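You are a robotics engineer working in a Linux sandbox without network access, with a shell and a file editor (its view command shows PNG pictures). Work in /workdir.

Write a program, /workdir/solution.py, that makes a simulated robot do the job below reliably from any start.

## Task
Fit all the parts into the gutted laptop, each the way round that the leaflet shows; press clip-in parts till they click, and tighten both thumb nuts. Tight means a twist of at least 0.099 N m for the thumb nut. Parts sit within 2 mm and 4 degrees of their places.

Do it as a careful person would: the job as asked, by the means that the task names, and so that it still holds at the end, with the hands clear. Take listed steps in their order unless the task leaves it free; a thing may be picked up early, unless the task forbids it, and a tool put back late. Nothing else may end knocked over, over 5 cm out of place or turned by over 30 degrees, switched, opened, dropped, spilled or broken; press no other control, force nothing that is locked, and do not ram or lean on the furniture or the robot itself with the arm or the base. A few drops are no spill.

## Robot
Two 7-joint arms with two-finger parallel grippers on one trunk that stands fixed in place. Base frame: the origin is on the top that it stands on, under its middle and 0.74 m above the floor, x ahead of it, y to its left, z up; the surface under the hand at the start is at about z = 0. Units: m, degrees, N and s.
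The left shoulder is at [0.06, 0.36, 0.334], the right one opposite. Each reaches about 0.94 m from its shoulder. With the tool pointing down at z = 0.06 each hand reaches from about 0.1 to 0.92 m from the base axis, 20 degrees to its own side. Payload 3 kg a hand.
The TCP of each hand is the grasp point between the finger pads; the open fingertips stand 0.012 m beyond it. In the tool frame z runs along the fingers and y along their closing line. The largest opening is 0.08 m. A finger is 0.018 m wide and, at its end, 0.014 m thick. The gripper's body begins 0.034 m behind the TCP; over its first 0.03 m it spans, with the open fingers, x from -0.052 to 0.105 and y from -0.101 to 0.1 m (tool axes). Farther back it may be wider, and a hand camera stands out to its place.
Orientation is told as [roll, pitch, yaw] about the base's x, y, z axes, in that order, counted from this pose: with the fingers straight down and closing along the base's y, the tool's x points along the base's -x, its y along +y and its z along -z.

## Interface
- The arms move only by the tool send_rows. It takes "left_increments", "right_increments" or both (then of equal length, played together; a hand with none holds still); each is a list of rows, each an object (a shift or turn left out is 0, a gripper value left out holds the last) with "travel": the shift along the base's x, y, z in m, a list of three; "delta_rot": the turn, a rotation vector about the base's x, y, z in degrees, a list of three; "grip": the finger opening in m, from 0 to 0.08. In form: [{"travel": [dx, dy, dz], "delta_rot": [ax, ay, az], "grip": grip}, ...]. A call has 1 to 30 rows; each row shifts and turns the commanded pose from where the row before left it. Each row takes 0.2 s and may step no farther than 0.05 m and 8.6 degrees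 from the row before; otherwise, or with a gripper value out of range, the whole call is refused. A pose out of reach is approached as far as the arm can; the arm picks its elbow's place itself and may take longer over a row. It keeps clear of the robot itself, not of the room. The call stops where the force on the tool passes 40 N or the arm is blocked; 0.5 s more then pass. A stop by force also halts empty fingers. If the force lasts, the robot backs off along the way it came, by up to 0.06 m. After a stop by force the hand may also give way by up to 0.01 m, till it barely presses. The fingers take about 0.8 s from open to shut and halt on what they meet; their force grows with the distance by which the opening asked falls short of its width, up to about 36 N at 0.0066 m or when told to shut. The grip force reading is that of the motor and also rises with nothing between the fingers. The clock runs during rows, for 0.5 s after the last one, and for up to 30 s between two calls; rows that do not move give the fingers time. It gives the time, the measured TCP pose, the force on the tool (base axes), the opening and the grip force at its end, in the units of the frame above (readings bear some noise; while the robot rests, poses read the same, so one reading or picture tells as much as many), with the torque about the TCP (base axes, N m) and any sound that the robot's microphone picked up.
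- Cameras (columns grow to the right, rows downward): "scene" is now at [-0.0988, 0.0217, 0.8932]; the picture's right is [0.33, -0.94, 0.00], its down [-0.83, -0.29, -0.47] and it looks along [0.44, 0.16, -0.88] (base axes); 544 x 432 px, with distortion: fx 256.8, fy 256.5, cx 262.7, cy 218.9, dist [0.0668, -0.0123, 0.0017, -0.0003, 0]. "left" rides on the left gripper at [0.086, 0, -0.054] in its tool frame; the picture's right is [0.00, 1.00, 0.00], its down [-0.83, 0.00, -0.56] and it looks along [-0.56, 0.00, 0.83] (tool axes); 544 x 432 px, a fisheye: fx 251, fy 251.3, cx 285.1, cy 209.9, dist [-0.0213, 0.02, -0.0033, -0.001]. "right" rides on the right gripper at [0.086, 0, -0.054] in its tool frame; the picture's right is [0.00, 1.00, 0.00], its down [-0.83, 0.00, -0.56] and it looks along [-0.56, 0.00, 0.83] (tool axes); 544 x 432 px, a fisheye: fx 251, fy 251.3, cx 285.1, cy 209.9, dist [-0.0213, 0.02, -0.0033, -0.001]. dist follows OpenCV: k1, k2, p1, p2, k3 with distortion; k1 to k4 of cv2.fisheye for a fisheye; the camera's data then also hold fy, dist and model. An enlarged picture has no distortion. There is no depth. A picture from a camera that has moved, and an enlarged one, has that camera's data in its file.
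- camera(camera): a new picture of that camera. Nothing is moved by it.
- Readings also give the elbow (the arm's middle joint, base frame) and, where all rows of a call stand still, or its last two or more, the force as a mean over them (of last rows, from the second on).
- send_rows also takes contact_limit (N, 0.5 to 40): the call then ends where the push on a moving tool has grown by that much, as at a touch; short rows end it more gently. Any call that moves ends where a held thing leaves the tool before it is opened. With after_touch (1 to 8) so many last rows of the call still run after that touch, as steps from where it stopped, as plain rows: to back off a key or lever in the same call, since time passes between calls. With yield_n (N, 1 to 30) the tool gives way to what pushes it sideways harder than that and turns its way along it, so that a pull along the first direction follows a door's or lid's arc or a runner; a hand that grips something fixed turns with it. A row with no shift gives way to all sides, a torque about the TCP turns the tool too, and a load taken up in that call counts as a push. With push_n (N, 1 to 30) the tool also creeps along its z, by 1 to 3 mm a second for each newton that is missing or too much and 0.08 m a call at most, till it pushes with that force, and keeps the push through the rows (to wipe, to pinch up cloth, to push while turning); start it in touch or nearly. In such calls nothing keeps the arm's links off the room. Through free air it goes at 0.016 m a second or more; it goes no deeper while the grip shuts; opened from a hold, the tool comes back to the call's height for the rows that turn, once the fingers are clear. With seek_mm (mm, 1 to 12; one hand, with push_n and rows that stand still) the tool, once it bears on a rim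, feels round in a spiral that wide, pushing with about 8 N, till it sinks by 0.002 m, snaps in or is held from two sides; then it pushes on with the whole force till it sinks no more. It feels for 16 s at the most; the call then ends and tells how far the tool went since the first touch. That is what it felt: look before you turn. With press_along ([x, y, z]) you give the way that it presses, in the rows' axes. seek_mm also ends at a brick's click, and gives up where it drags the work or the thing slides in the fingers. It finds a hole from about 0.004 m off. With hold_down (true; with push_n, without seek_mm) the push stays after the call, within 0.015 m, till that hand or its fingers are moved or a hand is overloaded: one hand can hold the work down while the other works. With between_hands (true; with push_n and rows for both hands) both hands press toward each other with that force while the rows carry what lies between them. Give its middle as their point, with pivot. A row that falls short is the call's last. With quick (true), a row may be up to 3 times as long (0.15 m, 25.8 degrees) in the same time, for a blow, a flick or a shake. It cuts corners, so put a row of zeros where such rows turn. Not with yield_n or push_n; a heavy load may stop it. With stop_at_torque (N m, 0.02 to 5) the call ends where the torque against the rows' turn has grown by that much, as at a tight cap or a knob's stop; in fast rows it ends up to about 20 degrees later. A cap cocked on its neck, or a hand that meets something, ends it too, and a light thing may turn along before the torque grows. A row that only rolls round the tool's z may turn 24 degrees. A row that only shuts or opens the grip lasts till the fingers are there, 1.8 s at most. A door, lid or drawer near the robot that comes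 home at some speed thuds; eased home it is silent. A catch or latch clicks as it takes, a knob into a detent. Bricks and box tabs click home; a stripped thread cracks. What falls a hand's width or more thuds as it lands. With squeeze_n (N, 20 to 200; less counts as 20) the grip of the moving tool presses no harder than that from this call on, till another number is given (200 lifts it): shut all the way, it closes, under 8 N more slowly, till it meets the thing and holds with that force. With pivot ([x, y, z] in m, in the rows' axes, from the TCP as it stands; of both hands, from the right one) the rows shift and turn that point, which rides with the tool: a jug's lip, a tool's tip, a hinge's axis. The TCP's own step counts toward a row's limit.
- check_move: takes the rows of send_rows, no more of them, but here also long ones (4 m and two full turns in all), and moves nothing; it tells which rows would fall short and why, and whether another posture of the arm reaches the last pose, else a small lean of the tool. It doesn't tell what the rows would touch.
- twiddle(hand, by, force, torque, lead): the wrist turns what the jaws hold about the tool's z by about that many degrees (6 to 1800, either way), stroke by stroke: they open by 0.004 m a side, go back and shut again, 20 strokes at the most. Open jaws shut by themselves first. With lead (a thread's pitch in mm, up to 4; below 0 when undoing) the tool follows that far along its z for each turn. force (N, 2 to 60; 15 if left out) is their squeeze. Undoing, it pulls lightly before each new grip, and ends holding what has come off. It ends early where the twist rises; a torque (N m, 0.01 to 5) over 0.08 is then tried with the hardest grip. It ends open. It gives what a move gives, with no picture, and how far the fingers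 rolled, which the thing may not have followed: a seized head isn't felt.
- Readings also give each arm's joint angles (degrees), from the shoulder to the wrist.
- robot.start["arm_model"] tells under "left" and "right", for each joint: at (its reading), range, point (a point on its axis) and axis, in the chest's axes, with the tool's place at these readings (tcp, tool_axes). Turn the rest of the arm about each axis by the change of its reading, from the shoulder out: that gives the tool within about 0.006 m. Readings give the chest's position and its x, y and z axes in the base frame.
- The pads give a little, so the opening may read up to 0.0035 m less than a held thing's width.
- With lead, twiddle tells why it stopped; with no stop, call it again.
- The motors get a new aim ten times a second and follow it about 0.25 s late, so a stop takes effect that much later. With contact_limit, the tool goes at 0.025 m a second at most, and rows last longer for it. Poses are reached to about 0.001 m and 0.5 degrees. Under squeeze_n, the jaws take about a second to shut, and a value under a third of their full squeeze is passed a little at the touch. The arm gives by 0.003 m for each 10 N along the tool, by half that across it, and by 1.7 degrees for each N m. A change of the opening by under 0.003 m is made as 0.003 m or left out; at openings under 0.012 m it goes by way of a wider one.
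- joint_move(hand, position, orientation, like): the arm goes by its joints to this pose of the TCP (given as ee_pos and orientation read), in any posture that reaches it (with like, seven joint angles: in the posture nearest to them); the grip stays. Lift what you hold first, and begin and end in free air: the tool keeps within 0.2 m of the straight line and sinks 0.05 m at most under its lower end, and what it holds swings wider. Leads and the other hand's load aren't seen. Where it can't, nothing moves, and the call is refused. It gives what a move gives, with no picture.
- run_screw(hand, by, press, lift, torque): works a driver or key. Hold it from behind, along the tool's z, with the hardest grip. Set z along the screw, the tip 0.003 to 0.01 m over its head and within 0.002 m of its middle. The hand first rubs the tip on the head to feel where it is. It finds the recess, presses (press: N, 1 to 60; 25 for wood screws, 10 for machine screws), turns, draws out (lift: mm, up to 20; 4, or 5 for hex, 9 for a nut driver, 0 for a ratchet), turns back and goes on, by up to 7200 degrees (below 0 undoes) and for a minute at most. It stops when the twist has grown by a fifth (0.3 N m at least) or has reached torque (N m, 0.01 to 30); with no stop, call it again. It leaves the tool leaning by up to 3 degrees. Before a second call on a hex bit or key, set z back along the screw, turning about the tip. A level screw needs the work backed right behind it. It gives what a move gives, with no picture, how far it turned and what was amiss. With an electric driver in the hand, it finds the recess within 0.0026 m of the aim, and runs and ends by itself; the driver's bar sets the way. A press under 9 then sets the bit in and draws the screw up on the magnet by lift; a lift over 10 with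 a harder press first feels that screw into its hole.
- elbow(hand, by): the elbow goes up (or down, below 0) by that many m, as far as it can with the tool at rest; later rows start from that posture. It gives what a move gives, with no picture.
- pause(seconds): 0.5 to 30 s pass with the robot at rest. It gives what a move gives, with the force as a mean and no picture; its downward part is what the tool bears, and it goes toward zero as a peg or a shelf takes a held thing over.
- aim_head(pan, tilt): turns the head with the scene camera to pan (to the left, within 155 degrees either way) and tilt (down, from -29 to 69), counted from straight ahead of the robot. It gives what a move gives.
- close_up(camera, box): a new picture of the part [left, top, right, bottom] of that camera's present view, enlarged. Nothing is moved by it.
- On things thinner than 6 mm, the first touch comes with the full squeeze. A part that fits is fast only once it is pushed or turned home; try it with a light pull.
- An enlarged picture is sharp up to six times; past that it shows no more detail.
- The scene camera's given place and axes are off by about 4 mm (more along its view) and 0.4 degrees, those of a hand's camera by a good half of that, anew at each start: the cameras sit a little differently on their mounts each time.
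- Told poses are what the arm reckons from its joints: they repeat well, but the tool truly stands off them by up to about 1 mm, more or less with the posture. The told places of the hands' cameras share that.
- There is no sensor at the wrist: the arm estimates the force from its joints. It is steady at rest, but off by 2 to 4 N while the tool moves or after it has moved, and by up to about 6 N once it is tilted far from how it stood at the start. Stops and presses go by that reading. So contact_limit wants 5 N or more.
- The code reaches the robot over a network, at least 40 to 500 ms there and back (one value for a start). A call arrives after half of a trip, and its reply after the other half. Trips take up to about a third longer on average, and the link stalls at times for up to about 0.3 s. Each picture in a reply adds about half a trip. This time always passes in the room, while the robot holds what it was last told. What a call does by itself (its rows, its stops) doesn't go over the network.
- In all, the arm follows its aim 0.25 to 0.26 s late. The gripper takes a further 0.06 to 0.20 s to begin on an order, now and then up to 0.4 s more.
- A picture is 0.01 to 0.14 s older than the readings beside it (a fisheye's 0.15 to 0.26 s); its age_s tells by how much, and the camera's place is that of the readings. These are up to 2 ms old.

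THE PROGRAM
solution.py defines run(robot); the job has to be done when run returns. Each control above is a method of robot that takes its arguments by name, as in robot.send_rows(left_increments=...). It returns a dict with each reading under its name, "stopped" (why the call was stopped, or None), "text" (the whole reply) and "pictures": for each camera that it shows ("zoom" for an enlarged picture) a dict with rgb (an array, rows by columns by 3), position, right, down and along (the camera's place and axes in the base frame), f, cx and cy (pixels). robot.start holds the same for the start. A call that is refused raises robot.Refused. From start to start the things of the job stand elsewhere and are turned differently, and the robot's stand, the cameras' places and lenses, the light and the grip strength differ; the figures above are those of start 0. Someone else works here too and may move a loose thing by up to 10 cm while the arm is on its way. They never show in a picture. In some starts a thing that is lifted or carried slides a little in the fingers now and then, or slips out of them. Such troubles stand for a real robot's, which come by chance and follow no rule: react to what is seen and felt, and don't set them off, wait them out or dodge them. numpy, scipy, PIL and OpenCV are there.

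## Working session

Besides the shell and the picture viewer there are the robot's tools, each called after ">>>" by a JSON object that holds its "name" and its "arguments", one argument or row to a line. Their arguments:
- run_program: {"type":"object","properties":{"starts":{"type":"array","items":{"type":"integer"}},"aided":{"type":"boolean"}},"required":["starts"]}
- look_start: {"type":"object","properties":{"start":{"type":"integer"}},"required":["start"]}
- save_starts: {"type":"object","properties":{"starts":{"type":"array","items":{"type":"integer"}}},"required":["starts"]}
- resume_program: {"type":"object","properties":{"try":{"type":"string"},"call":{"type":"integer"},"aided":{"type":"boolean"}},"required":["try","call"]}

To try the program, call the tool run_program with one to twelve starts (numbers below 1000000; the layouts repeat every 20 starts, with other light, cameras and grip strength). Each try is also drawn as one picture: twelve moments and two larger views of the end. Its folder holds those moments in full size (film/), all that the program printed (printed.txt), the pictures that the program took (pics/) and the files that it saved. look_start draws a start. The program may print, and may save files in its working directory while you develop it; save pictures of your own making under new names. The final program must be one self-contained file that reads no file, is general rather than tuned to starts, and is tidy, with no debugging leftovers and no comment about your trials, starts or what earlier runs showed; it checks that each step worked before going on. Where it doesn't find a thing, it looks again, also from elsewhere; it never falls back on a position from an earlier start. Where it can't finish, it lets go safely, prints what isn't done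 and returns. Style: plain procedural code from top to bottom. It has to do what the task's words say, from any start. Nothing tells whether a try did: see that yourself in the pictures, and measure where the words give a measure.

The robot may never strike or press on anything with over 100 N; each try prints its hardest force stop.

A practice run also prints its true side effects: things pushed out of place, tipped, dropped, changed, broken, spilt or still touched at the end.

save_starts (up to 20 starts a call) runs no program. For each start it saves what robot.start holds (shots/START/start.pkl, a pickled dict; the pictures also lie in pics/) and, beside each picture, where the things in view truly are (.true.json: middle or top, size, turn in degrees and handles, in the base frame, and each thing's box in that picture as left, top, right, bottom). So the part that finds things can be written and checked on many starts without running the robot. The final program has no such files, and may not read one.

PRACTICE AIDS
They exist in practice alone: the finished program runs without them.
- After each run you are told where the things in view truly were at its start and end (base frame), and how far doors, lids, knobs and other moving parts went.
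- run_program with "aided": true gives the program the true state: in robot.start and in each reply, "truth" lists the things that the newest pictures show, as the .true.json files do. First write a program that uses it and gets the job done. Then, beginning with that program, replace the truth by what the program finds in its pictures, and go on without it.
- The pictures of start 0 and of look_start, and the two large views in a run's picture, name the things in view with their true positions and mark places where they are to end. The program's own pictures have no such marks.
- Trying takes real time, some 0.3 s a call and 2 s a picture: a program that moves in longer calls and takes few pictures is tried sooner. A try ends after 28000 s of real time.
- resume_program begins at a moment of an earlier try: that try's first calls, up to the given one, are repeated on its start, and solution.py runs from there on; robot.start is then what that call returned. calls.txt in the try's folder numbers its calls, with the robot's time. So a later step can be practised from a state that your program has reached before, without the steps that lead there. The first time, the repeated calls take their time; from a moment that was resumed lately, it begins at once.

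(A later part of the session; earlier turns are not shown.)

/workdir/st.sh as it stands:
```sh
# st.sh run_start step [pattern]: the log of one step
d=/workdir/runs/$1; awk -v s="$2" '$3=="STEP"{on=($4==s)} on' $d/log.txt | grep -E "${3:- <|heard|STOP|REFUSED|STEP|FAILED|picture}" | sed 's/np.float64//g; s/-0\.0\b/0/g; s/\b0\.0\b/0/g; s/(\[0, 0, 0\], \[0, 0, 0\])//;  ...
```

>>> {"name": "run_program", "arguments": {
  "starts": [103,107,109,111,60,61,62,63,64,65,66,67]
}}

```text
start 103: the program ran to its end; ended at 2602 s after 1613 calls; force stops 1, the hardest at 40 N; side effects: none; picture: runs/068_start103/film.png
truly, at the start (base frame, m): gutted laptop middle [0.313, 0.307, 0.009], turned -84.0 degrees; main board middle [0.37, 0.798, 0.015], turned -62.0 degrees; heat sink middle [0.399, 0.591, 0.009], turned -76.0 degrees; cooling fan middle [0.395, 0.715, 0.005], turned -86.0 degrees; port board middle [0.19, -0.179, 0.005], turned -180.0 degrees; laptop speaker middle [0.672, 0.173, 0.005], turned 44.0 degrees; laptop speaker middle [0.474, -0.061, 0.005], turned -111.0 degrees; processor middle [0.252, -0.027, 0.015], turned -89.0 degrees; ram module middle [0.244, 0.047, 0.016], turned -89.0 degrees; ram module middle [0.306, 0.048, 0.016], turned -89.0 degrees; solid state stick middle [0.31, -0.05, 0.016], turned -89.0 degrees; wifi card middle [0.253, -0.087, 0.016], turned -89.0 degrees; coin cell middle [0.307, -0.122, 0.016], turned -89.0 degrees; thumb nut middle [0.564, 0.029, 0.005], turned 115.0 degrees; thumb nut middle [0.391, -0.169, 0.005], turned 146.0 degrees; charging jack middle [0.525, 0.044, 0.006], turned -143.0 degrees
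truly, at the end (base frame, m): gutted laptop middle [0.351, 0.311, 0.009], turned -86.0 degrees; main board middle [0.387, 0.282, 0.022], turned -86.0 degrees; heat sink middle [0.401, 0.401, 0.019], turned -85.0 degrees; cooling fan middle [0.396, 0.437, 0.015], turned -86.0 degrees; port board middle [0.335, 0.447, 0.017], turned -85.0 degrees; laptop speaker middle [0.291, 0.158, 0.015], turned -86.0 degrees; laptop speaker middle [0.271, 0.454, 0.015], turned 94.0 degrees; ram module middle [0.366, 0.242, 0.02], turned -86.0 degrees; ram module middle [0.416, 0.246, 0.02], turned -86.0 degrees; solid state stick middle [0.343, 0.335, 0.02], turned -86.0 degrees; wifi card middle [0.421, 0.195, 0.02], turned -86.0 degrees; thumb nut middle [0.368, 0.349, 0.028], turned -169.0 degrees; charging jack middle [0.433, 0.158, 0.016], turned -86.0 degrees; hinge cover middle [0.459, 0.261, 0.015], turned -86.0 degrees; hinge cover middle [0.451, 0.375, 0.015], turned 94.0 degrees; slim hard disk middle [0.287, 0.221, 0.014], turned -86.0 degrees
0 left arm was stopped: stopped (left hand): held thing left t; 10 thumb nut is not where it was.

start 107: the program ran to its end; ended at 3057 s after 1637 calls; force stops 1, the hardest at 40 N; side effects: none; picture: runs/068_start107/film.png
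truly, at the start (base frame, m): gutted laptop middle [0.331, 0.413, 0.009], turned -91.0 degrees; main board middle [0.082, 0.645, 0.009], turned -97.0 degrees; heat sink middle [0.432, 0.68, 0.009], turned -84.0 degrees; cooling fan middle [0.445, 0.82, 0.005], turned 88.0 degrees; port board middle [0.339, -0.066, 0.005], turned -7.0 degrees; laptop speaker middle [0.44, 0.046, 0.005], turned -145.0 degrees; laptop speaker middle [0.095, 0.031, 0.005], turned -57.0 degrees; processor middle [0.249, 0.088, 0.015], turned -90.0 degrees; ram module middle [0.243, 0.162, 0.016], turned -90.0 degrees; ram module middle [0.305, 0.162, 0.016], turned -90.0 degrees; solid state stick middle [0.307, 0.064, 0.016], turned -90.0 degrees; wifi card middle [0.249, 0.028, 0.016], turned -90.0 degrees; coin cell middle [0.303, -0.008, 0.016], turned -90.0 degrees; thumb nut middle [0.128, 0.215, 0.005], turned -151.0 degrees; thumb nut middle [0.606, -0.012, 0.005], turned -149.0 degrees; charging jack middle [0.184, 0.059, 0.006], turned 53.0 degrees
truly, at the end (base frame, m): gutted laptop middle [0.37, 0.413, 0.009], turned -91.0 degrees; main board middle [0.403, 0.381, 0.022], turned -91.0 degrees; heat sink middle [0.429, 0.499, 0.019], turned -91.0 degrees; cooling fan middle [0.426, 0.535, 0.015], turned -91.0 degrees; port board middle [0.366, 0.551, 0.017], turned -90.0 degrees; laptop speaker middle [0.303, 0.562, 0.015], turned 89.0 degrees; laptop speaker middle [0.297, 0.266, 0.015], turned 89.0 degrees; processor middle [0.421, 0.448, 0.019], turned -91.0 degrees; ram module middle [0.378, 0.343, 0.02], turned -91.0 degrees; ram module middle [0.428, 0.342, 0.02], turned -91.0 degrees; solid state stick middle [0.364, 0.437, 0.02], turned -91.0 degrees; wifi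 card middle [0.429, 0.291, 0.02], turned -91.0 degrees; coin cell middle [0.379, 0.292, 0.02], turned -91.0 degrees; thumb nut middle [0.451, 0.448, 0.028], turned -76.0 degrees; thumb nut middle [0.391, 0.449, 0.028], turned -168.0 degrees; charging jack middle [0.438, 0.254, 0.016], turned -91.0 degrees
7 cooling fan is not where it was.; 17 left hand was stopped: stopped in row 4 (left hand): held th

start 109: the program ran to its end; ended at 3892 s after 2449 calls; force stops 1, the hardest at 40 N; side effects: none; picture: runs/068_start109/film.png
truly, at the start (base frame, m): gutted laptop middle [0.318, 0.51, 0.009], turned -89.0 degrees; main board middle [0.148, 0.834, 0.016], turned -16.0 degrees; heat sink middle [0.411, 0.814, 0.009], turned -100.0 degrees; cooling fan middle [0.228, 0.99, 0.005], turned -127.0 degrees; port board middle [0.524, 0.022, 0.005], turned -128.0 degrees; laptop speaker middle [0.489, 0.323, 0.005], turned -77.0 degrees; laptop speaker middle [0.367, -0.025, 0.005], turned 92.0 degrees; processor middle [0.228, 0.169, 0.015], turned -95.0 degrees; ram module middle [0.229, 0.243, 0.016], turned -95.0 degrees; ram module middle [0.291, 0.238, 0.016], turned -95.0 degrees; solid state stick middle [0.284, 0.14, 0.016], turned -95.0 degrees; wifi card middle [0.223, 0.109, 0.016], turned -95.0 degrees; coin cell middle [0.274, 0.069, 0.016], turned -95.0 degrees; thumb nut middle [0.083, 0.496, 0.005], turned 141.0 degrees; thumb nut middle [0.443, 0.152, 0.005], turned 83.0 degrees; charging jack middle [0.439, 0.212, 0.006], turned -140.0 degrees
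truly, at the end (base frame, m): gutted laptop middle [0.355, 0.511, 0.009], turned -90.0 degrees; main board middle [0.389, 0.479, 0.022], turned -90.0 degrees; heat sink middle [0.412, 0.597, 0.019], turned -90.0 degrees; cooling fan middle [0.228, 0.99, 0.005], turned -127.0 degrees; port board middle [0.348, 0.648, 0.017], turned -88.0 degrees; laptop speaker middle [0.286, 0.362, 0.015], turned 91.0 degrees; laptop speaker middle [0.284, 0.658, 0.015], turned -90.0 degrees; processor middle [0.405, 0.547, 0.019], turned -90.0 degrees; ram module middle [0.366, 0.441, 0.02], turned -90.0 degrees; ram module middle [0.416, 0.441, 0.02], turned -90.0 degrees; solid state stick middle [0.349, 0.534, 0.02], turned -90.0 degrees; wifi card middle [0.418, 0.39, 0.02], turned -90.0 degrees; coin cell middle [0.368, 0.39, 0.02], turned 118.0 degrees; thumb nut middle [0.435, 0.547, 0.028], turned -6.0 degrees; thumb nut middle [0.375, 0.547, 0.028], turned 67.0 degrees; charging jack middle [0.428, 0.353, 0.016], turned -90.0 degrees
FAILED 7 cooling fan
0 right hand has no clear way to its aim. x3; 6 coin cell has slid too far in fingers.; 7 Looking all over table for cooling fan. x20; 7 cooling fan is nowhere to be seen. x10; 14 charging jack does not lie right in its place.; 16 battery has slid too far in fingers.

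start 111: the program ran to its end; ended at 2647 s after 1690 calls; force stops 2, the hardest at 40 N; side effects: none; picture: runs/068_start111/film.png
truly, at the start (base frame, m): gutted laptop middle [0.335, 0.31, 0.009], turned -90.0 degrees; main board middle [0.202, 0.652, 0.018], turned 3.0 degrees; heat sink middle [0.423, 0.573, 0.009], turned -83.0 degrees; cooling fan middle [0.449, 0.794, 0.005], turned 94.0 degrees; port board middle [0.096, 0.172, 0.005], turned -97.0 degrees; laptop speaker middle [0.593, -0.04, 0.005], turned 76.0 degrees; laptop speaker middle [0.385, -0.147, 0.005], turned 75.0 degrees; processor middle [0.247, -0.039, 0.015], turned -87.0 degrees; ram module middle [0.237, 0.034, 0.016], turned -87.0 degrees; ram module middle [0.299, 0.038, 0.016], turned -87.0 degrees; solid state stick middle [0.307, -0.06, 0.016], turned -87.0 degrees; wifi card middle [0.251, -0.099, 0.016], turned -87.0 degrees; coin cell middle [0.307, -0.132, 0.016], turned -87.0 degrees; thumb nut middle [0.159, 0.049, 0.005], turned -178.0 degrees; thumb nut middle [0.19, 0.289, 0.005], turned 145.0 degrees; charging jack middle [0.45, 0.04, 0.006], turned 113.0 degrees
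truly, at the end (base frame, m): gutted laptop middle [0.332, 0.311, 0.009], turned -90.0 degrees; main board middle [0.366, 0.28, 0.022], turned -89.0 degrees; heat sink middle [0.388, 0.398, 0.019], turned -89.0 degrees; cooling fan middle [0.385, 0.435, 0.015], turned -90.0 degrees; port board middle [0.325, 0.449, 0.017], turned -90.0 degrees; laptop speaker middle [0.263, 0.162, 0.015], turned 90.0 degrees; laptop speaker middle [0.261, 0.459, 0.015], turned -90.0 degrees; processor middle [0.382, 0.348, 0.019], turned -89.0 degrees; ram module middle [0.343, 0.242, 0.02], turned -89.0 degrees; ram module middle [0.393, 0.242, 0.02], turned -89.0 degrees; solid state stick middle [0.326, 0.335, 0.02], turned -89.0 degrees; wifi card middle [0.395, 0.191, 0.02], turned -90.0 degrees; coin cell middle [0.345, 0.191, 0.02], turned -87.0 degrees; thumb nut middle [0.352, 0.348, 0.028], turned 166.0 degrees; thumb nut middle [0.412, 0.348, 0.028], turned -138.0 degrees; charging jack middle [0.405, 0.154, 0.016], turned -89.0 degrees
14 charging jack does not lie right in its place.

start 60: the program ran to its end; ended at 2398 s after 1548 calls; force stops 0; side effects: none; picture: runs/068_start60/film.png
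truly, at the start (base frame, m): gutted laptop middle [0.338, 0.308, 0.009], turned -85.0 degrees; main board middle [0.189, 0.72, 0.018], turned 116.0 degrees; heat sink middle [0.377, 0.605, 0.009], turned -77.0 degrees; cooling fan middle [0.371, 0.789, 0.005], turned -166.0 degrees; port board middle [0.431, -0.2, 0.005], turned 54.0 degrees; laptop speaker middle [0.427, -0.115, 0.005], turned -104.0 degrees; laptop speaker middle [0.459, -0.013, 0.005], turned -17.0 degrees; processor middle [0.27, -0.03, 0.015], turned -93.0 degrees; ram module middle [0.267, 0.044, 0.016], turned -93.0 degrees; ram module middle [0.329, 0.041, 0.016], turned -93.0 degrees; solid state stick middle [0.327, -0.057, 0.016], turned -93.0 degrees; wifi card middle [0.267, -0.09, 0.016], turned -93.0 degrees; coin cell middle [0.319, -0.129, 0.016], turned -93.0 degrees; thumb nut middle [0.195, -0.165, 0.005], turned 28.0 degrees; charging jack middle [0.451, 0.104, 0.006], turned 8.0 degrees; hinge cover middle [0.127, 0.151, 0.005], turned -150.0 degrees
truly, at the end (base frame, m): gutted laptop middle [0.338, 0.309, 0.009], turned -85.0 degrees; main board middle [0.375, 0.281, 0.022], turned -85.0 degrees; heat sink middle [0.388, 0.4, 0.019], turned -85.0 degrees; cooling fan middle [0.382, 0.436, 0.015], turned -85.0 degrees; port board middle [0.321, 0.446, 0.017], turned -86.0 degrees; laptop speaker middle [0.256, 0.451, 0.015], turned 95.0 degrees; laptop speaker middle [0.281, 0.156, 0.015], turned -85.0 degrees; ram module middle [0.354, 0.241, 0.02], turned -85.0 degrees; ram module middle [0.404, 0.245, 0.02], turned -85.0 degrees; solid state stick middle [0.33, 0.333, 0.02], turned -85.0 degrees; wifi card middle [0.41, 0.194, 0.02], turned -85.0 degrees; coin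 cell middle [0.36, 0.19, 0.02], turned -89.0 degrees; charging jack middle [0.423, 0.158, 0.016], turned -86.0 degrees; hinge cover middle [0.448, 0.261, 0.015], turned 95.0 degrees; hinge cover middle [0.438, 0.375, 0.015], turned 95.0 degrees; slim hard disk middle [0.275, 0.219, 0.014], turned -85.0 degrees
7 left arm was stopped: stopped (left hand): held thing left t

start 61: the program ran to its end; ended at 2924 s after 1749 calls; force stops 0; side effects: none; picture: runs/068_start61/film.png
truly, at the start (base frame, m): gutted laptop middle [0.295, 0.154, 0.009], turned -93.0 degrees; main board middle [0.177, 0.535, 0.018], turned -169.0 degrees; heat sink middle [0.379, 0.459, 0.009], turned -79.0 degrees; port board middle [0.524, -0.016, 0.005], turned 170.0 degrees; laptop speaker middle [0.555, -0.175, 0.005], turned -68.0 degrees; laptop speaker middle [0.359, -0.115, 0.005], turned 141.0 degrees; processor middle [0.145, -0.186, 0.015], turned -66.0 degrees; ram module middle [0.11, -0.121, 0.016], turned -66.0 degrees; ram module middle [0.167, -0.096, 0.016], turned -66.0 degrees; solid state stick middle [0.208, -0.185, 0.016], turned -66.0 degrees; wifi card middle [0.169, -0.241, 0.016], turned -66.0 degrees; coin cell middle [0.233, -0.252, 0.016], turned -66.0 degrees; thumb nut middle [0.384, -0.172, 0.005], turned 27.0 degrees; thumb nut middle [0.446, -0.063, 0.005], turned -48.0 degrees; hinge cover middle [0.443, -0.186, 0.005], turned 112.0 degrees; hinge cover middle [0.581, -0.074, 0.005], turned 92.0 degrees
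truly, at the end (base frame, m): gutted laptop middle [0.296, 0.154, 0.009], turned -93.0 degrees; main board middle [0.328, 0.121, 0.022], turned -93.0 degrees; heat sink middle [0.358, 0.237, 0.019], turned -93.0 degrees; cooling fan middle [0.356, 0.274, 0.015], turned -93.0 degrees; port board middle [0.297, 0.292, 0.017], turned -93.0 degrees; laptop speaker middle [0.217, 0.01, 0.015], turned -93.0 degrees; laptop speaker middle [0.234, 0.306, 0.015], turned -93.0 degrees; ram module middle [0.352, 0.081, 0.02], turned -93.0 degrees; ram module middle [0.302, 0.084, 0.02], turned -93.0 degrees; solid state stick middle [0.291, 0.179, 0.02], turned -93.0 degrees; wifi card middle [0.351, 0.03, 0.02], turned -93.0 degrees; coin cell middle [0.301, 0.033, 0.02], turned -70.0 degrees; thumb nut middle [0.318, 0.189, 0.028], turned 96.0 degrees; thumb nut middle [0.378, 0.186, 0.028], turned 24.0 degrees; charging jack middle [0.358, -0.007, 0.016], turned -93.0 degrees; hinge cover middle [0.397, 0.091, 0.015], turned 87.0 degrees
0 left arm was stopped: stopped (left hand): held thing left t; 5 ram module has slipped out.; 7 cooling fan is not where it was.; 9 left arm was stopped: stopped (left hand): held thing left t; 9 Looking all over table for heat sink.

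start 62: the program ran to its end; ended at 2991 s after 1650 calls; force stops 0; side effects: none; picture: runs/068_start62/film.png
truly, at the start (base frame, m): gutted laptop middle [0.315, 0.211, 0.009], turned -88.0 degrees; main board middle [0.353, 0.708, 0.017], turned 1.0 degrees; heat sink middle [0.418, 0.508, 0.009], turned -125.0 degrees; port board middle [0.65, -0.04, 0.005], turned 178.0 degrees; laptop speaker middle [0.658, -0.127, 0.005], turned 117.0 degrees; laptop speaker middle [0.503, 0.011, 0.005], turned 105.0 degrees; processor middle [0.247, -0.118, 0.015], turned -91.0 degrees; ram module middle [0.243, -0.044, 0.016], turned -91.0 degrees; ram module middle [0.305, -0.046, 0.016], turned -91.0 degrees; solid state stick middle [0.305, -0.144, 0.016], turned -91.0 degrees; wifi card middle [0.246, -0.178, 0.016], turned -91.0 degrees; coin cell middle [0.299, -0.216, 0.016], turned -91.0 degrees; thumb nut middle [0.132, 0.273, 0.005], turned -169.0 degrees; thumb nut middle [0.513, 0.163, 0.005], turned -116.0 degrees; charging jack middle [0.18, -0.006, 0.006], turned 133.0 degrees; hinge cover middle [0.407, -0.112, 0.005], turned 74.0 degrees
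truly, at the end (base frame, m): gutted laptop middle [0.355, 0.215, 0.009], turned -90.0 degrees; main board middle [0.389, 0.183, 0.022], turned -89.0 degrees; heat sink middle [0.412, 0.301, 0.019], turned -89.0 degrees; cooling fan middle [0.408, 0.338, 0.015], turned -90.0 degrees; port board middle [0.348, 0.352, 0.017], turned -88.0 degrees; laptop speaker middle [0.286, 0.066, 0.015], turned -89.0 degrees; laptop speaker middle [0.284, 0.362, 0.015], turned 90.0 degrees; ram module middle [0.366, 0.145, 0.02], turned -89.0 degrees; ram module middle [0.416, 0.146, 0.02], turned -89.0 degrees; solid state stick middle [0.349, 0.239, 0.02], turned -89.0 degrees; wifi card middle [0.418, 0.095, 0.02], turned -89.0 degrees; coin cell middle [0.368, 0.094, 0.02], turned -90.0 degrees; thumb nut middle [0.375, 0.251, 0.028], turned -131.0 degrees; charging jack middle [0.428, 0.057, 0.016], turned -90.0 degrees; hinge cover middle [0.461, 0.159, 0.015], turned 90.0 degrees; hinge cover middle [0.46, 0.273, 0.015], turned 90.0 degrees
17 speaker is not where it was.

start 63: the program ran to its end; ended at 2885 s after 1714 calls; force stops 0; side effects: none; picture: runs/068_start63/film.png
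truly, at the start (base frame, m): gutted laptop middle [0.313, 0.307, 0.009], turned -84.0 degrees; main board middle [0.37, 0.798, 0.015], turned -62.0 degrees; heat sink middle [0.399, 0.591, 0.009], turned -76.0 degrees; cooling fan middle [0.395, 0.715, 0.005], turned -86.0 degrees; port board middle [0.19, -0.179, 0.005], turned -180.0 degrees; laptop speaker middle [0.672, 0.173, 0.005], turned 44.0 degrees; laptop speaker middle [0.474, -0.061, 0.005], turned -111.0 degrees; processor middle [0.252, -0.027, 0.015], turned -89.0 degrees; ram module middle [0.244, 0.047, 0.016], turned -89.0 degrees; ram module middle [0.306, 0.048, 0.016], turned -89.0 degrees; solid state stick middle [0.31, -0.05, 0.016], turned -89.0 degrees; wifi card middle [0.253, -0.087, 0.016], turned -89.0 degrees; coin cell middle [0.307, -0.122, 0.016], turned -89.0 degrees; thumb nut middle [0.564, 0.029, 0.005], turned 115.0 degrees; thumb nut middle [0.391, -0.169, 0.005], turned 146.0 degrees; charging jack middle [0.525, 0.044, 0.006], turned -143.0 degrees
truly, at the end (base frame, m): gutted laptop middle [0.349, 0.31, 0.009], turned -86.0 degrees; main board middle [0.385, 0.28, 0.022], turned -86.0 degrees; heat sink middle [0.399, 0.4, 0.019], turned -85.0 degrees; cooling fan middle [0.393, 0.437, 0.015], turned -86.0 degrees; port board middle [0.332, 0.446, 0.017], turned -84.0 degrees; laptop speaker middle [0.291, 0.156, 0.015], turned 94.0 degrees; laptop speaker middle [0.267, 0.452, 0.015], turned 94.0 degrees; ram module middle [0.364, 0.241, 0.02], turned -86.0 degrees; ram module middle [0.414, 0.245, 0.02], turned -86.0 degrees; solid state stick middle [0.341, 0.333, 0.02], turned -86.0 degrees; wifi card middle [0.42, 0.194, 0.02], turned -86.0 degrees; coin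 cell middle [0.37, 0.19, 0.02], turned -86.0 degrees; thumb nut middle [0.366, 0.347, 0.028], turned -168.0 degrees; charging jack middle [0.433, 0.158, 0.016], turned -85.0 degrees; hinge cover middle [0.458, 0.261, 0.015], turned -86.0 degrees; hinge cover middle [0.449, 0.375, 0.015], turned 94.0 degrees
9 heat sink is not where it was.; 13 hinge cover has slid too far in fingers.

start 64: the program ran to its end; ended at 2661 s after 1815 calls; force stops 0; side effects: none; picture: runs/068_start64/film.png
truly, at the start (base frame, m): gutted laptop middle [0.311, 0.165, 0.009], turned -94.0 degrees; main board middle [0.307, 0.627, 0.014], turned -21.0 degrees; heat sink middle [0.41, 0.435, 0.009], turned -90.0 degrees; cooling fan middle [0.569, 0.655, 0.005], turned 179.0 degrees; port board middle [0.564, 0.02, 0.005], turned 19.0 degrees; laptop speaker middle [0.573, -0.117, 0.005], turned -97.0 degrees; laptop speaker middle [0.385, -0.123, 0.005], turned -72.0 degrees; processor middle [0.234, -0.148, 0.015], turned -94.0 degrees; ram module middle [0.233, -0.074, 0.016], turned -94.0 degrees; ram module middle [0.294, -0.078, 0.016], turned -94.0 degrees; solid state stick middle [0.29, -0.176, 0.016], turned -94.0 degrees; wifi card middle [0.23, -0.208, 0.016], turned -94.0 degrees; coin cell middle [0.282, -0.248, 0.016], turned -94.0 degrees; thumb nut middle [0.348, -0.046, 0.005], turned -68.0 degrees; thumb nut middle [0.155, -0.176, 0.005], turned 170.0 degrees; charging jack middle [0.651, -0.182, 0.006], turned 57.0 degrees
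truly, at the end (base frame, m): gutted laptop middle [0.31, 0.166, 0.009], turned -94.0 degrees; main board middle [0.341, 0.132, 0.022], turned -94.0 degrees; heat sink middle [0.372, 0.249, 0.019], turned -93.0 degrees; cooling fan middle [0.372, 0.285, 0.015], turned -94.0 degrees; port board middle [0.313, 0.304, 0.017], turned -94.0 degrees; laptop speaker middle [0.23, 0.023, 0.015], turned -94.0 degrees; laptop speaker middle [0.25, 0.318, 0.015], turned -94.0 degrees; ram module middle [0.315, 0.095, 0.02], turned -94.0 degrees; ram module middle [0.365, 0.092, 0.02], turned -94.0 degrees; solid state stick middle [0.305, 0.19, 0.02], turned -94.0 degrees; wifi card middle [0.363, 0.041, 0.02], turned -93.0 degrees; coin cell middle [0.313, 0.044, 0.02], turned -93.0 degrees; thumb nut middle [0.392, 0.196, 0.028], turned -99.0 degrees; thumb nut middle [0.332, 0.2, 0.028], turned -60.0 degrees; charging jack middle [0.371, 0.003, 0.016], turned -94.0 degrees; hinge cover middle [0.411, 0.102, 0.015], turned -94.0 degrees
0 main board has slipped out.; 0 main board does not lie right in its place.; 7 cooling fan does not go into its place.; 10 thumb nut is not where it was.

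start 65: the program ran to its end; ended at 2826 s after 1668 calls; force stops 0; side effects: none; picture: runs/068_start65/film.png
truly, at the start (base frame, m): gutted laptop middle [0.359, 0.304, 0.009], turned -89.0 degrees; main board middle [0.268, 0.786, 0.009], turned -8.0 degrees; heat sink middle [0.411, 0.62, 0.009], turned -107.0 degrees; cooling fan middle [0.449, 0.771, 0.005], turned 24.0 degrees; port board middle [0.503, -0.081, 0.005], turned 82.0 degrees; laptop speaker middle [0.569, 0.282, 0.005], turned -108.0 degrees; laptop speaker middle [0.459, -0.183, 0.005], turned 147.0 degrees; processor middle [0.251, -0.015, 0.015], turned -93.0 degrees; ram module middle [0.25, 0.06, 0.016], turned -93.0 degrees; ram module middle [0.312, 0.056, 0.016], turned -93.0 degrees; solid state stick middle [0.308, -0.042, 0.016], turned -93.0 degrees; wifi card middle [0.248, -0.074, 0.016], turned -93.0 degrees; coin cell middle [0.299, -0.114, 0.016], turned -93.0 degrees; thumb nut middle [0.103, 0.054, 0.005], turned 43.0 degrees; charging jack middle [0.273, -0.175, 0.006], turned 55.0 degrees; hinge cover middle [0.089, 0.133, 0.005], turned -48.0 degrees
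truly, at the end (base frame, m): gutted laptop middle [0.358, 0.304, 0.009], turned -89.0 degrees; main board middle [0.393, 0.273, 0.022], turned -89.0 degrees; heat sink middle [0.415, 0.392, 0.019], turned -90.0 degrees; cooling fan middle [0.411, 0.428, 0.015], turned -89.0 degrees; port board middle [0.351, 0.441, 0.017], turned -90.0 degrees; laptop speaker middle [0.291, 0.155, 0.015], turned -90.0 degrees; laptop speaker middle [0.286, 0.451, 0.015], turned 90.0 degrees; ram module middle [0.37, 0.234, 0.02], turned -89.0 degrees; ram module middle [0.42, 0.235, 0.02], turned -89.0 degrees; solid state stick middle [0.352, 0.328, 0.02], turned -89.0 degrees; wifi card middle [0.423, 0.184, 0.02], turned -89.0 degrees; coin cell middle [0.373, 0.183, 0.02], turned -95.0 degrees; charging jack middle [0.433, 0.147, 0.016], turned -89.0 degrees; hinge cover middle [0.464, 0.249, 0.015], turned -89.0 degrees; hinge cover middle [0.463, 0.363, 0.015], turned -89.0 degrees; slim hard disk middle [0.29, 0.218, 0.014], turned -89.0 degrees
13 hinge cover has slid too far in fingers.; 18 speaker is not where it was.

start 66: the program ran to its end; ended at 3070 s after 1699 calls; force stops 0; side effects: none; picture: runs/068_start66/film.png
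truly, at the start (base frame, m): gutted laptop middle [0.331, 0.196, 0.009], turned -90.0 degrees; main board middle [0.375, 0.692, 0.015], turned 93.0 degrees; heat sink middle [0.413, 0.459, 0.009], turned -99.0 degrees; cooling fan middle [0.4, 0.6, 0.005], turned -94.0 degrees; port board middle [0.532, -0.238, 0.005], turned -174.0 degrees; laptop speaker middle [0.42, -0.231, 0.005], turned -46.0 degrees; laptop speaker middle [0.646, -0.005, 0.005], turned 156.0 degrees; processor middle [0.266, -0.12, 0.015], turned -94.0 degrees; ram module middle [0.266, -0.046, 0.016], turned -94.0 degrees; ram module middle [0.327, -0.05, 0.016], turned -94.0 degrees; solid state stick middle [0.323, -0.148, 0.016], turned -94.0 degrees; wifi card middle [0.262, -0.18, 0.016], turned -94.0 degrees; coin cell middle [0.314, -0.22, 0.016], turned -94.0 degrees; thumb nut middle [0.574, 0.012, 0.005], turned -36.0 degrees; charging jack middle [0.643, -0.085, 0.006], turned -124.0 degrees; hinge cover middle [0.118, -0.064, 0.005], turned -41.0 degrees
truly, at the end (base frame, m): gutted laptop middle [0.331, 0.197, 0.009], turned -90.0 degrees; main board middle [0.365, 0.166, 0.022], turned -90.0 degrees; heat sink middle [0.387, 0.284, 0.019], turned -89.0 degrees; cooling fan middle [0.384, 0.32, 0.015], turned -90.0 degrees; port board middle [0.324, 0.334, 0.017], turned -89.0 degrees; laptop speaker middle [0.259, 0.345, 0.015], turned 90.0 degrees; laptop speaker middle [0.261, 0.049, 0.015], turned -90.0 degrees; ram module middle [0.341, 0.128, 0.02], turned -90.0 degrees; ram module middle [0.391, 0.128, 0.02], turned -90.0 degrees; solid state stick middle [0.325, 0.222, 0.02], turned -90.0 degrees; wifi card middle [0.394, 0.077, 0.02], turned -89.0 degrees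; thumb nut middle [0.351, 0.234, 0.028], turned 36.0 degrees; charging jack middle [0.404, 0.04, 0.016], turned -90.0 degrees; hinge cover middle [0.435, 0.255, 0.015], turned 90.0 degrees; hinge cover middle [0.436, 0.141, 0.015], turned -90.0 degrees; slim hard disk middle [0.261, 0.112, 0.014], turned -90.0 degrees
6 coin cell has slid too far in fingers.; 10 fingers did not close on thumb nut.; 15 hard disk is not where it was.

start 67: the program ran to its end; ended at 2538 s after 1616 calls; force stops 1, the hardest at 40 N; side effects: none; picture: runs/068_start67/film.png
truly, at the start (base frame, m): gutted laptop middle [0.331, 0.413, 0.009], turned -91.0 degrees; main board middle [0.082, 0.644, 0.009], turned -97.0 degrees; heat sink middle [0.432, 0.68, 0.009], turned -84.0 degrees; cooling fan middle [0.446, 0.82, 0.005], turned 88.0 degrees; port board middle [0.339, -0.066, 0.005], turned -7.0 degrees; laptop speaker middle [0.44, 0.046, 0.005], turned -145.0 degrees; laptop speaker middle [0.095, 0.031, 0.005], turned -57.0 degrees; processor middle [0.249, 0.088, 0.015], turned -90.0 degrees; ram module middle [0.243, 0.162, 0.016], turned -90.0 degrees; ram module middle [0.305, 0.162, 0.016], turned -90.0 degrees; solid state stick middle [0.307, 0.064, 0.016], turned -90.0 degrees; wifi card middle [0.249, 0.028, 0.016], turned -90.0 degrees; thumb nut middle [0.128, 0.215, 0.005], turned -151.0 degrees; thumb nut middle [0.606, -0.012, 0.005], turned -149.0 degrees; hinge cover middle [0.463, 0.149, 0.005], turned -145.0 degrees; hinge cover middle [0.148, -0.056, 0.005], turned -67.0 degrees
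truly, at the end (base frame, m): gutted laptop middle [0.371, 0.414, 0.009], turned -92.0 degrees; main board middle [0.403, 0.382, 0.022], turned -92.0 degrees; heat sink middle [0.431, 0.499, 0.019], turned -92.0 degrees; cooling fan middle [0.429, 0.535, 0.015], turned -92.0 degrees; port board middle [0.369, 0.552, 0.017], turned -91.0 degrees; laptop speaker middle [0.306, 0.565, 0.015], turned -92.0 degrees; laptop speaker middle [0.296, 0.269, 0.015], turned 88.0 degrees; processor middle [0.422, 0.449, 0.019], turned -92.0 degrees; ram module middle [0.378, 0.344, 0.02], turned -92.0 degrees; ram module middle [0.428, 0.343, 0.02], turned -92.0 degrees; solid state stick middle [0.365, 0.439, 0.02], turned -92.0 degrees; wifi card middle [0.428, 0.292, 0.02], turned -92.0 degrees; thumb nut middle [0.452, 0.448, 0.028], turned -72.0 degrees; thumb nut middle [0.392, 0.45, 0.028], turned -166.0 degrees; hinge cover middle [0.474, 0.354, 0.015], turned -92.0 degrees; hinge cover middle [0.478, 0.468, 0.015], turned 88.0 degrees
```

```bash
cd /workdir; W=170 sh st.sh 068_start111 14 '.' | awk '/<pick/{c++} c>=1' | grep -v picture | sed -n '1,75p' | cut -c1-170
```

```text
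1250 <pick (0.11 -0.69 -0.07 | -0.23 -0.78 0.05)
1250 CHECKPOINT picked14 call 1250
1251 join l 3.0 (423.6 99.2 69.5) [-0.1, 0.5, -169.7] F [1.7, -3.4, 2.1] gap 0.0134 gf 17.7 
1252 join l 5.0 (406.5 156.9 70.1) [-0.2, 0.7, -90.0] F [1.6, -4.6, 0.2] gap 0.0134 gf 17.7 
1253 fit check_load v 209 (405.81 154.86 53.07 | -0.21 0.32 -89.94) d (0.02 0.03 0.15 | 0.09 -0.04 -0.04) ±(0.12 0.30 0.10 | 0.42 0.25 0.38) share 0.71
1253 fit check_load v 209 (405.88 154.94 53.24 | 0.28 -0.07 -89.95) d (-0.05 0.10 0.32 | 0.58 -0.44 -0.05) ±(0.19 0.79 0.14 | 1.20 0.29 1.39) share 0.70
1253 fit check_load v 209 (405.82 156.54 54.38 | 0.27 0.26 -90.08) d (-1.66 0.04 1.45 | 0.57 -0.11 -0.19) ±(0.30 0.81 0.23 | 1.17 0.31 1.35) share 0.80
1254 fit measure_laptop v 210 (332.03 311.45 -0.18 | 0.09 0.01 -89.39) d (0.67 -0.29 -0.35 | -0.07 0.01 0.24) ±(0.11 0.15 0.24 | 0.11 0.10 0.09) share 0.70
1255 send l ([-0.2, -0.5, -13.2], [-0.3, -0.3, 0.6]) (405.7 155.9 56.9) [0.3, 0.7, -89.0] F [0.7, -2.3, 2.2] gap 0.0134 gf 17.9 
1256 send l ([0.5, 0.4, -4.0], [0, 0, -0.4]) (406.0 156.1 52.9) [0.3, 0.4, -89.4] F [0.7, -2.5, 1.7] gap 0.0134 gf 17.8 
1257 send l ([0.2, 0.2, -4.0]) (406.3 157.0 48.9) [0.3, 0.4, -89.4] F [-1.1, -2.7, 1.4] gap 0.0134 gf 18.1 
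1258 fit check_load v 211 (405.76 154.93 31.78 | 0.33 -0.52 -89.36) d (-0.05 0.01 0.06 | 0.13 -0.59 -0.06) ±(0.12 0.30 0.09 | 0.40 0.19 0.37) share 0.78
1258 fit check_load v 211 (405.99 154.96 31.84 | 0.82 -0.78 -89.27) d (-0.07 0.24 0.11 | 0.62 -0.85 0.03) ±(0.19 0.69 0.13 | 1.10 0.21 1.37) share 0.77
1258 fit check_load v 211 (405.96 156.54 32.89 | 0.68 -0.26 -89.53) d (-1.65 0.23 1.16 | 0.48 -0.32 -0.23) ±(0.29 0.71 0.20 | 1.10 0.25 1.32) share 0.98
1259 fit measure_laptop v 212 (332.39 311.32 -0.16 | 0.04 -0.01 -89.38) d (0.13 0.36 0.02 | -0.05 -0.01 0.01) ±(0.11 0.14 0.24 | 0.09 0.09 0.08) share 0.66
1260 send l ([0.3, -0.8, -4.0], [0.4, 0, 0]) (407.5 156.2 44.6) [0.3, 0.9, -89.4] F [0.7, -3.6, 1.9] gap 0.0134 gf 17.6 
1261 send l ([-0.6, -0.1, -4.0]) (406.8 156.1 40.8) [0.3, 0.9, -89.4] F [1.4, -2.6, 1.1] gap 0.0134 gf 18.0 
1262 send l ([0, 0, -2.8]) (407.2 155.8 38.0) [0.3, 0.9, -89.4] F [1.3, -2.2, 0.4] gap 0.0134 gf 18.0 
1263 fit check_load v 213 (406.65 154.16 20.50 | 0.45 -0.02 -89.42) d (-0.31 0.01 -0.32 | 0.25 -0.59 -0.11) ±(0.12 0.29 0.09 | 0.39 0.18 0.37) share 0.74
1263 fit check_load v 213 (406.88 154.00 20.40 | 0.79 -0.24 -89.48) d (-0.16 0.23 -0.41 | 0.59 -0.81 -0.18) ±(0.19 0.35 0.13 | 1.11 0.21 1.38) share 0.71
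1263 fit check_load v 213 (407.26 155.70 21.56 | 0.75 0.30 -89.55) d (-1.87 0.63 0.73 | 0.55 -0.26 -0.25) ±(0.27 0.23 0.19 | 1.10 0.25 1.32) share 0.98
1264 fit measure_laptop v 214 (332.47 311.59 -0.16 | 0.02 -0.00 -89.38) d (-0.27 0.08 -0.00 | -0.02 0.00 -0.01) ±(0.11 0.14 0.23 | 0.08 0.09 0.07) share 0.65
1265 send l ([-0.3, 0.2, -1.5], [0, 0.3, 0]) (406.1 155.9 37.0) [-0.2, 0.9, -89.4] F [0.8, -2.0, 1.8] gap 0.0134 gf 17.3 
1266 send l ([0.6, 0, -1.5]) (407.2 156.0 35.4) [-0.2, 0.9, -89.4] F [0.3, -2.8, 1.3] gap 0.0134 gf 17.7 
1267 send l ([-0.3, 0, -1.5]) (407.0 156.0 33.5) [-0.2, 0.9, -89.4] F [0, -3.4, 1.4] gap 0.0134 gf 17.7 
1268 send l ([0, 0, -1.5]) (407.1 156.0 31.9) [-0.2, 0.9, -89.4] F [-0.6, -3.6, 1.9] gap 0.0134 gf 17.9 
1269 send l ([0, 0, -1.5]) (407.1 155.8 31.0) [-0.2, 0.9, -89.4] F [-0.5, -3.6, 4.3] gap 0.0134 gf 17.9 
1270 send l ([0, 0, -1.5]) (407.2 155.8 31.0) [-0.1, 0.8, -89.4] F [-1.6, -2.8, 8.4] gap 0.0134 gf 17.6 
1271 send l ([0, 0, -1.5]) (407.2 155.7 31.0) [-0.1, 0.7, -89.5] F [-3.7, -1.7, 14.2] gap 0.0134 gf 17.7 
1272 send l ([0, 0, 3.0]) (407.2 155.7 31.0) [-0.2, 0.8, -89.4] F [-0.9, -3.2, 5.8] gap 0.0134 gf 17.6 
1272 <set_in 3.6
1273 send l (407.4 155.8 29.9) [-0.2, 0.8, -89.4] F [-0.5, -4.2, 2.8] gap 0.0195 gf 0 
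1274 send l ([0, 0, 18.0]) (406.6 155.7 48.4) [-0.2, 0.8, -89.4] F [1.1, -3.4, 2.7] gap 0.0195 gf 0.1 
1275 send l ([0.1, -0.3, 21.6]) (406.4 155.7 69.5) [-0.2, 0.8, -89.4] F [0, -0.7, 1.0] gap 0.0195 gf 0 
1276 join l 1.0 (407.3 95.6 100.4) [-0.1, -0.1, -89.3] F [1.2, -0.3, 2.8] gap 0.0195 gf 0 
1277 send l (407.2 95.7 100.3) [-0.1, -0.1, -89.3] F [1.2, -0.3, 2.7] gap 0.0595 gf 0 
1278 fit measure_laptop v 215 (332.74 311.85 -0.41 | 0.03 0.03 -89.49) d (-0.25 0.26 -0.25 | 0.01 0.03 -0.10) ±(0.07 0.17 0.28 | 0.12 0.13 0.08) share 0.75
1279 fit inspect v 216 (406.39 153.94 11.46 | -0.03 -0.07 -89.86) d (0.56 0.24 -0.09 | -0.05 -0.10 -0.38) ±(0.13 0.27 0.58 | 1.41 0.70 0.63) share 0.21
1280 join l 2.0 (456.7 184.5 99.9) [-0.2, 0.1, 30.6] F [0.2, -2.4, 1.8] gap 0.0595 gf 0 
1281 send l (456.8 184.6 100.1) [-0.2, 0, 30.5] F [0.2, -2.4, 1.9] gap 0.0595 gf 0.2 
1282 fit measure_laptop v 217 (332.42 312.28 -0.13 | 0.08 0.06 -89.54) d (-0.44 -0.31 0.28 | 0.05 0.03 -0.06) ±(0.13 0.13 0.23 | 0.13 0.11 0.08) share 0.81
1283 fit inspect v 218 (405.55 154.61 11.85 | 0.15 0.05 -89.22) d (0.25 -0.12 0.04 | 0.07 -0.00 0.32) ±(0.26 0.16 0.59 | 1.06 1.37 0.70) share 0.21
1283 <inspect False
1283 <fit_part TROUBLE the charging jack does not lie right in its place
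1283 SAY Trouble: the charging jack does not lie right in its place.
1284 join l 1.0 (433.0 243.5 230.6) [0, 0.2, 10.0] F [0.2, -1.7, 0.4] gap 0.0595 gf 0 
1285 join l 0 (345.1 310.4 360.0) [-0.1, -0.3, -10.2] F [0.6, -2.6, 2.3] gap 0.0595 gf 0.1 
1286 fit find_laptop v 219 (331.86 311.46 -0.85 | -0.03 -0.01 -89.64) d (0.83 -0.57 -0.85 | -0.03 -0.01 -0.10) ±(0.23 0.17 0.54 | 0.26 0.22 0.09) share 0.80
1286 fit find_laptop v 219 (331.86 311.46 -0.90 | -0.05 -0.02 -89.64) d (-0.00 -0.00 -0.05 | -0.02 -0.01 0.00) ±(0.23 0.17 0.53 | 0.26 0.22 0.09) share 0.80
1287 join l 0 (381.2 302.5 150.4) [-0.1, -0.1, -10.2] F [-0.7, -2.5, 0.8] gap 0.0595 gf 0.1 
1288 fit measure_laptop v 220 (332.73 311.44 -0.06 | 0.02 0.01 -89.60) d (0.02 0.86 0.84 | 0.07 0.03 0.04) ±(0.16 0.10 0.18 | 0.13 0.10 0.07) share 0.81
1288 <find_laptop (332.73 311.44 -0.06 | 0.02 0.01 -89.60)
1289 join l 1.0 (441.0 133.2 199.9) [0, 0.1, -30.5] F [-0.4, -2.0, 1.8] gap 0.0595 gf 0 
1290 fit settle v 221 (408.03 152.71 13.58 | 7.20 -1.49 -104.27) d (0.39 1.75 -2.00 | 7.10 -1.44 0.24) ±(0.54 0.17 2.08 | 1.12 2.74 0.91) share 0.95
1290 <locate ('charging jack', '(408.03 152.71 13.58 | 7.20 -1.49 -104.27)')
1290 <best_plan (0.7, 'right', -104, '(-2.00 -0.00 17.20 | 180.00 0.00 -0.00)', True, 26)
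1290 <best_plan None
1291 join l 0 (465.2 248.9 423.4) [0, 0.1, -37.7] F [0.9, -3.0, 1.4] gap 0.0595 gf 0.1 
1292 join l 1.0 (296.6 359.4 646.0) [0, -0.1, -45.2] F [0.6, -3.1, 1.9] gap 0.0595 gf 0.1 
1293 join r 2.0 (541.2 -82.6 363.0) [-3.6, 1.0, 59.6] F [1.9, 1.6, 0.5] gap 0.0595 gf 0 
1294 join r 1.0 (546.7 -0.9 291.9) [-4.5, 0.8, 61.1] F [2.3, 0.7, 0.9] gap 0.0595 gf 0 
1295 join r 2.0 (525.8 81.3 222.2) [-5.2, 0.7, 64.3] F [1.7, 1.6, 0.7] gap 0.0595 gf 0.1 
1296 join r 1.0 (415.5 216.3 79.8) [-7.3, 1.7, 75.8] F [1.4, 0.1, 0.1] gap 0.0595 gf 0.1 
1297 send r (415.7 216.1 79.8) [-7.3, 1.6, 75.8] F [1.6, 0.2, 0.3] gap 0.0454 gf 0.1 
1298 fit settle v 222 (408.73 150.47 11.14 | 6.02 -5.40 -104.30) d (1.93 0.90 -2.63 | -1.19 -3.88 0.46) ±(0.28 0.35 0.53 | 1.93 1.54 0.49) share 0.58
1299 join r 3.0 (404.0 160.0 70.0) [-5.9, 5.2, 75.8] F [1.9, 1.6, 0.1] gap 0.0454 gf 0 
1300 send r ([1.8, -2.5, -16.0], [-0.2, -0.1, -0.1]) (406.4 157.1 54.3) [-6.1, 5.7, 75.8] F [2.0, 1.3, 1.1] gap 0.0454 gf 0 
1301 send r ([0.2, -0.6, -10.0]) (406.1 156.4 44.4) [-6.1, 5.7, 75.8] F [1.6, 1.2, 2.2] gap 0.0454 gf 0 
1302 send r ([0.4, 0, -0.5]) (407.2 156.5 43.6) [-6.1, 5.7, 75.8] F [1.8, 0.9, 1.9] gap 0.0454 gf 0.1 
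1303 fit pick v 223 (407.31 149.84 11.36 | -0.00 -13.10 -104.75) d (0.98 -1.19 0.26 | -6.12 -7.70 0.37) ±(0.28 0.11 0.18 | 0.57 0.54 0.36) share 0.91
1304 send r (407.2 156.5 43.6) [-6.1, 5.7, 75.8] F [1.8, 1.0, 1.8] gap 0.0256 gf 0 
1305 send r ([1.3, -0.8, -3.5], [-4.5, 6.1, -1.2]) (407.7 155.0 40.1) [-1.1, 11.7, 75.2] F [2.2, 1.5, 1.6] gap 0.0256 gf 0.1 
1306 send r ([0.9, 0.4, -3.5], [-0.9, 1.1, 0]) (408.9 155.7 36.7) [-0.4, 12.7, 75.4] F [2.3, 2.1, 2.0] gap 0.0256 gf 0.1 
1307 send r ([0, -0.2, -3.5], [0, 0.4, 0]) (408.7 155.7 33.2) [0.1, 12.8, 75.5] F [1.8, 1.7, 1.0] gap 0.0256 gf 0 
1308 send r ([0, -0.2, -3.5]) (409.0 155.5 29.5) [0.1, 12.8, 75.5] F [1.6, 1.7, 0] gap 0.0256 gf 0.1 
```

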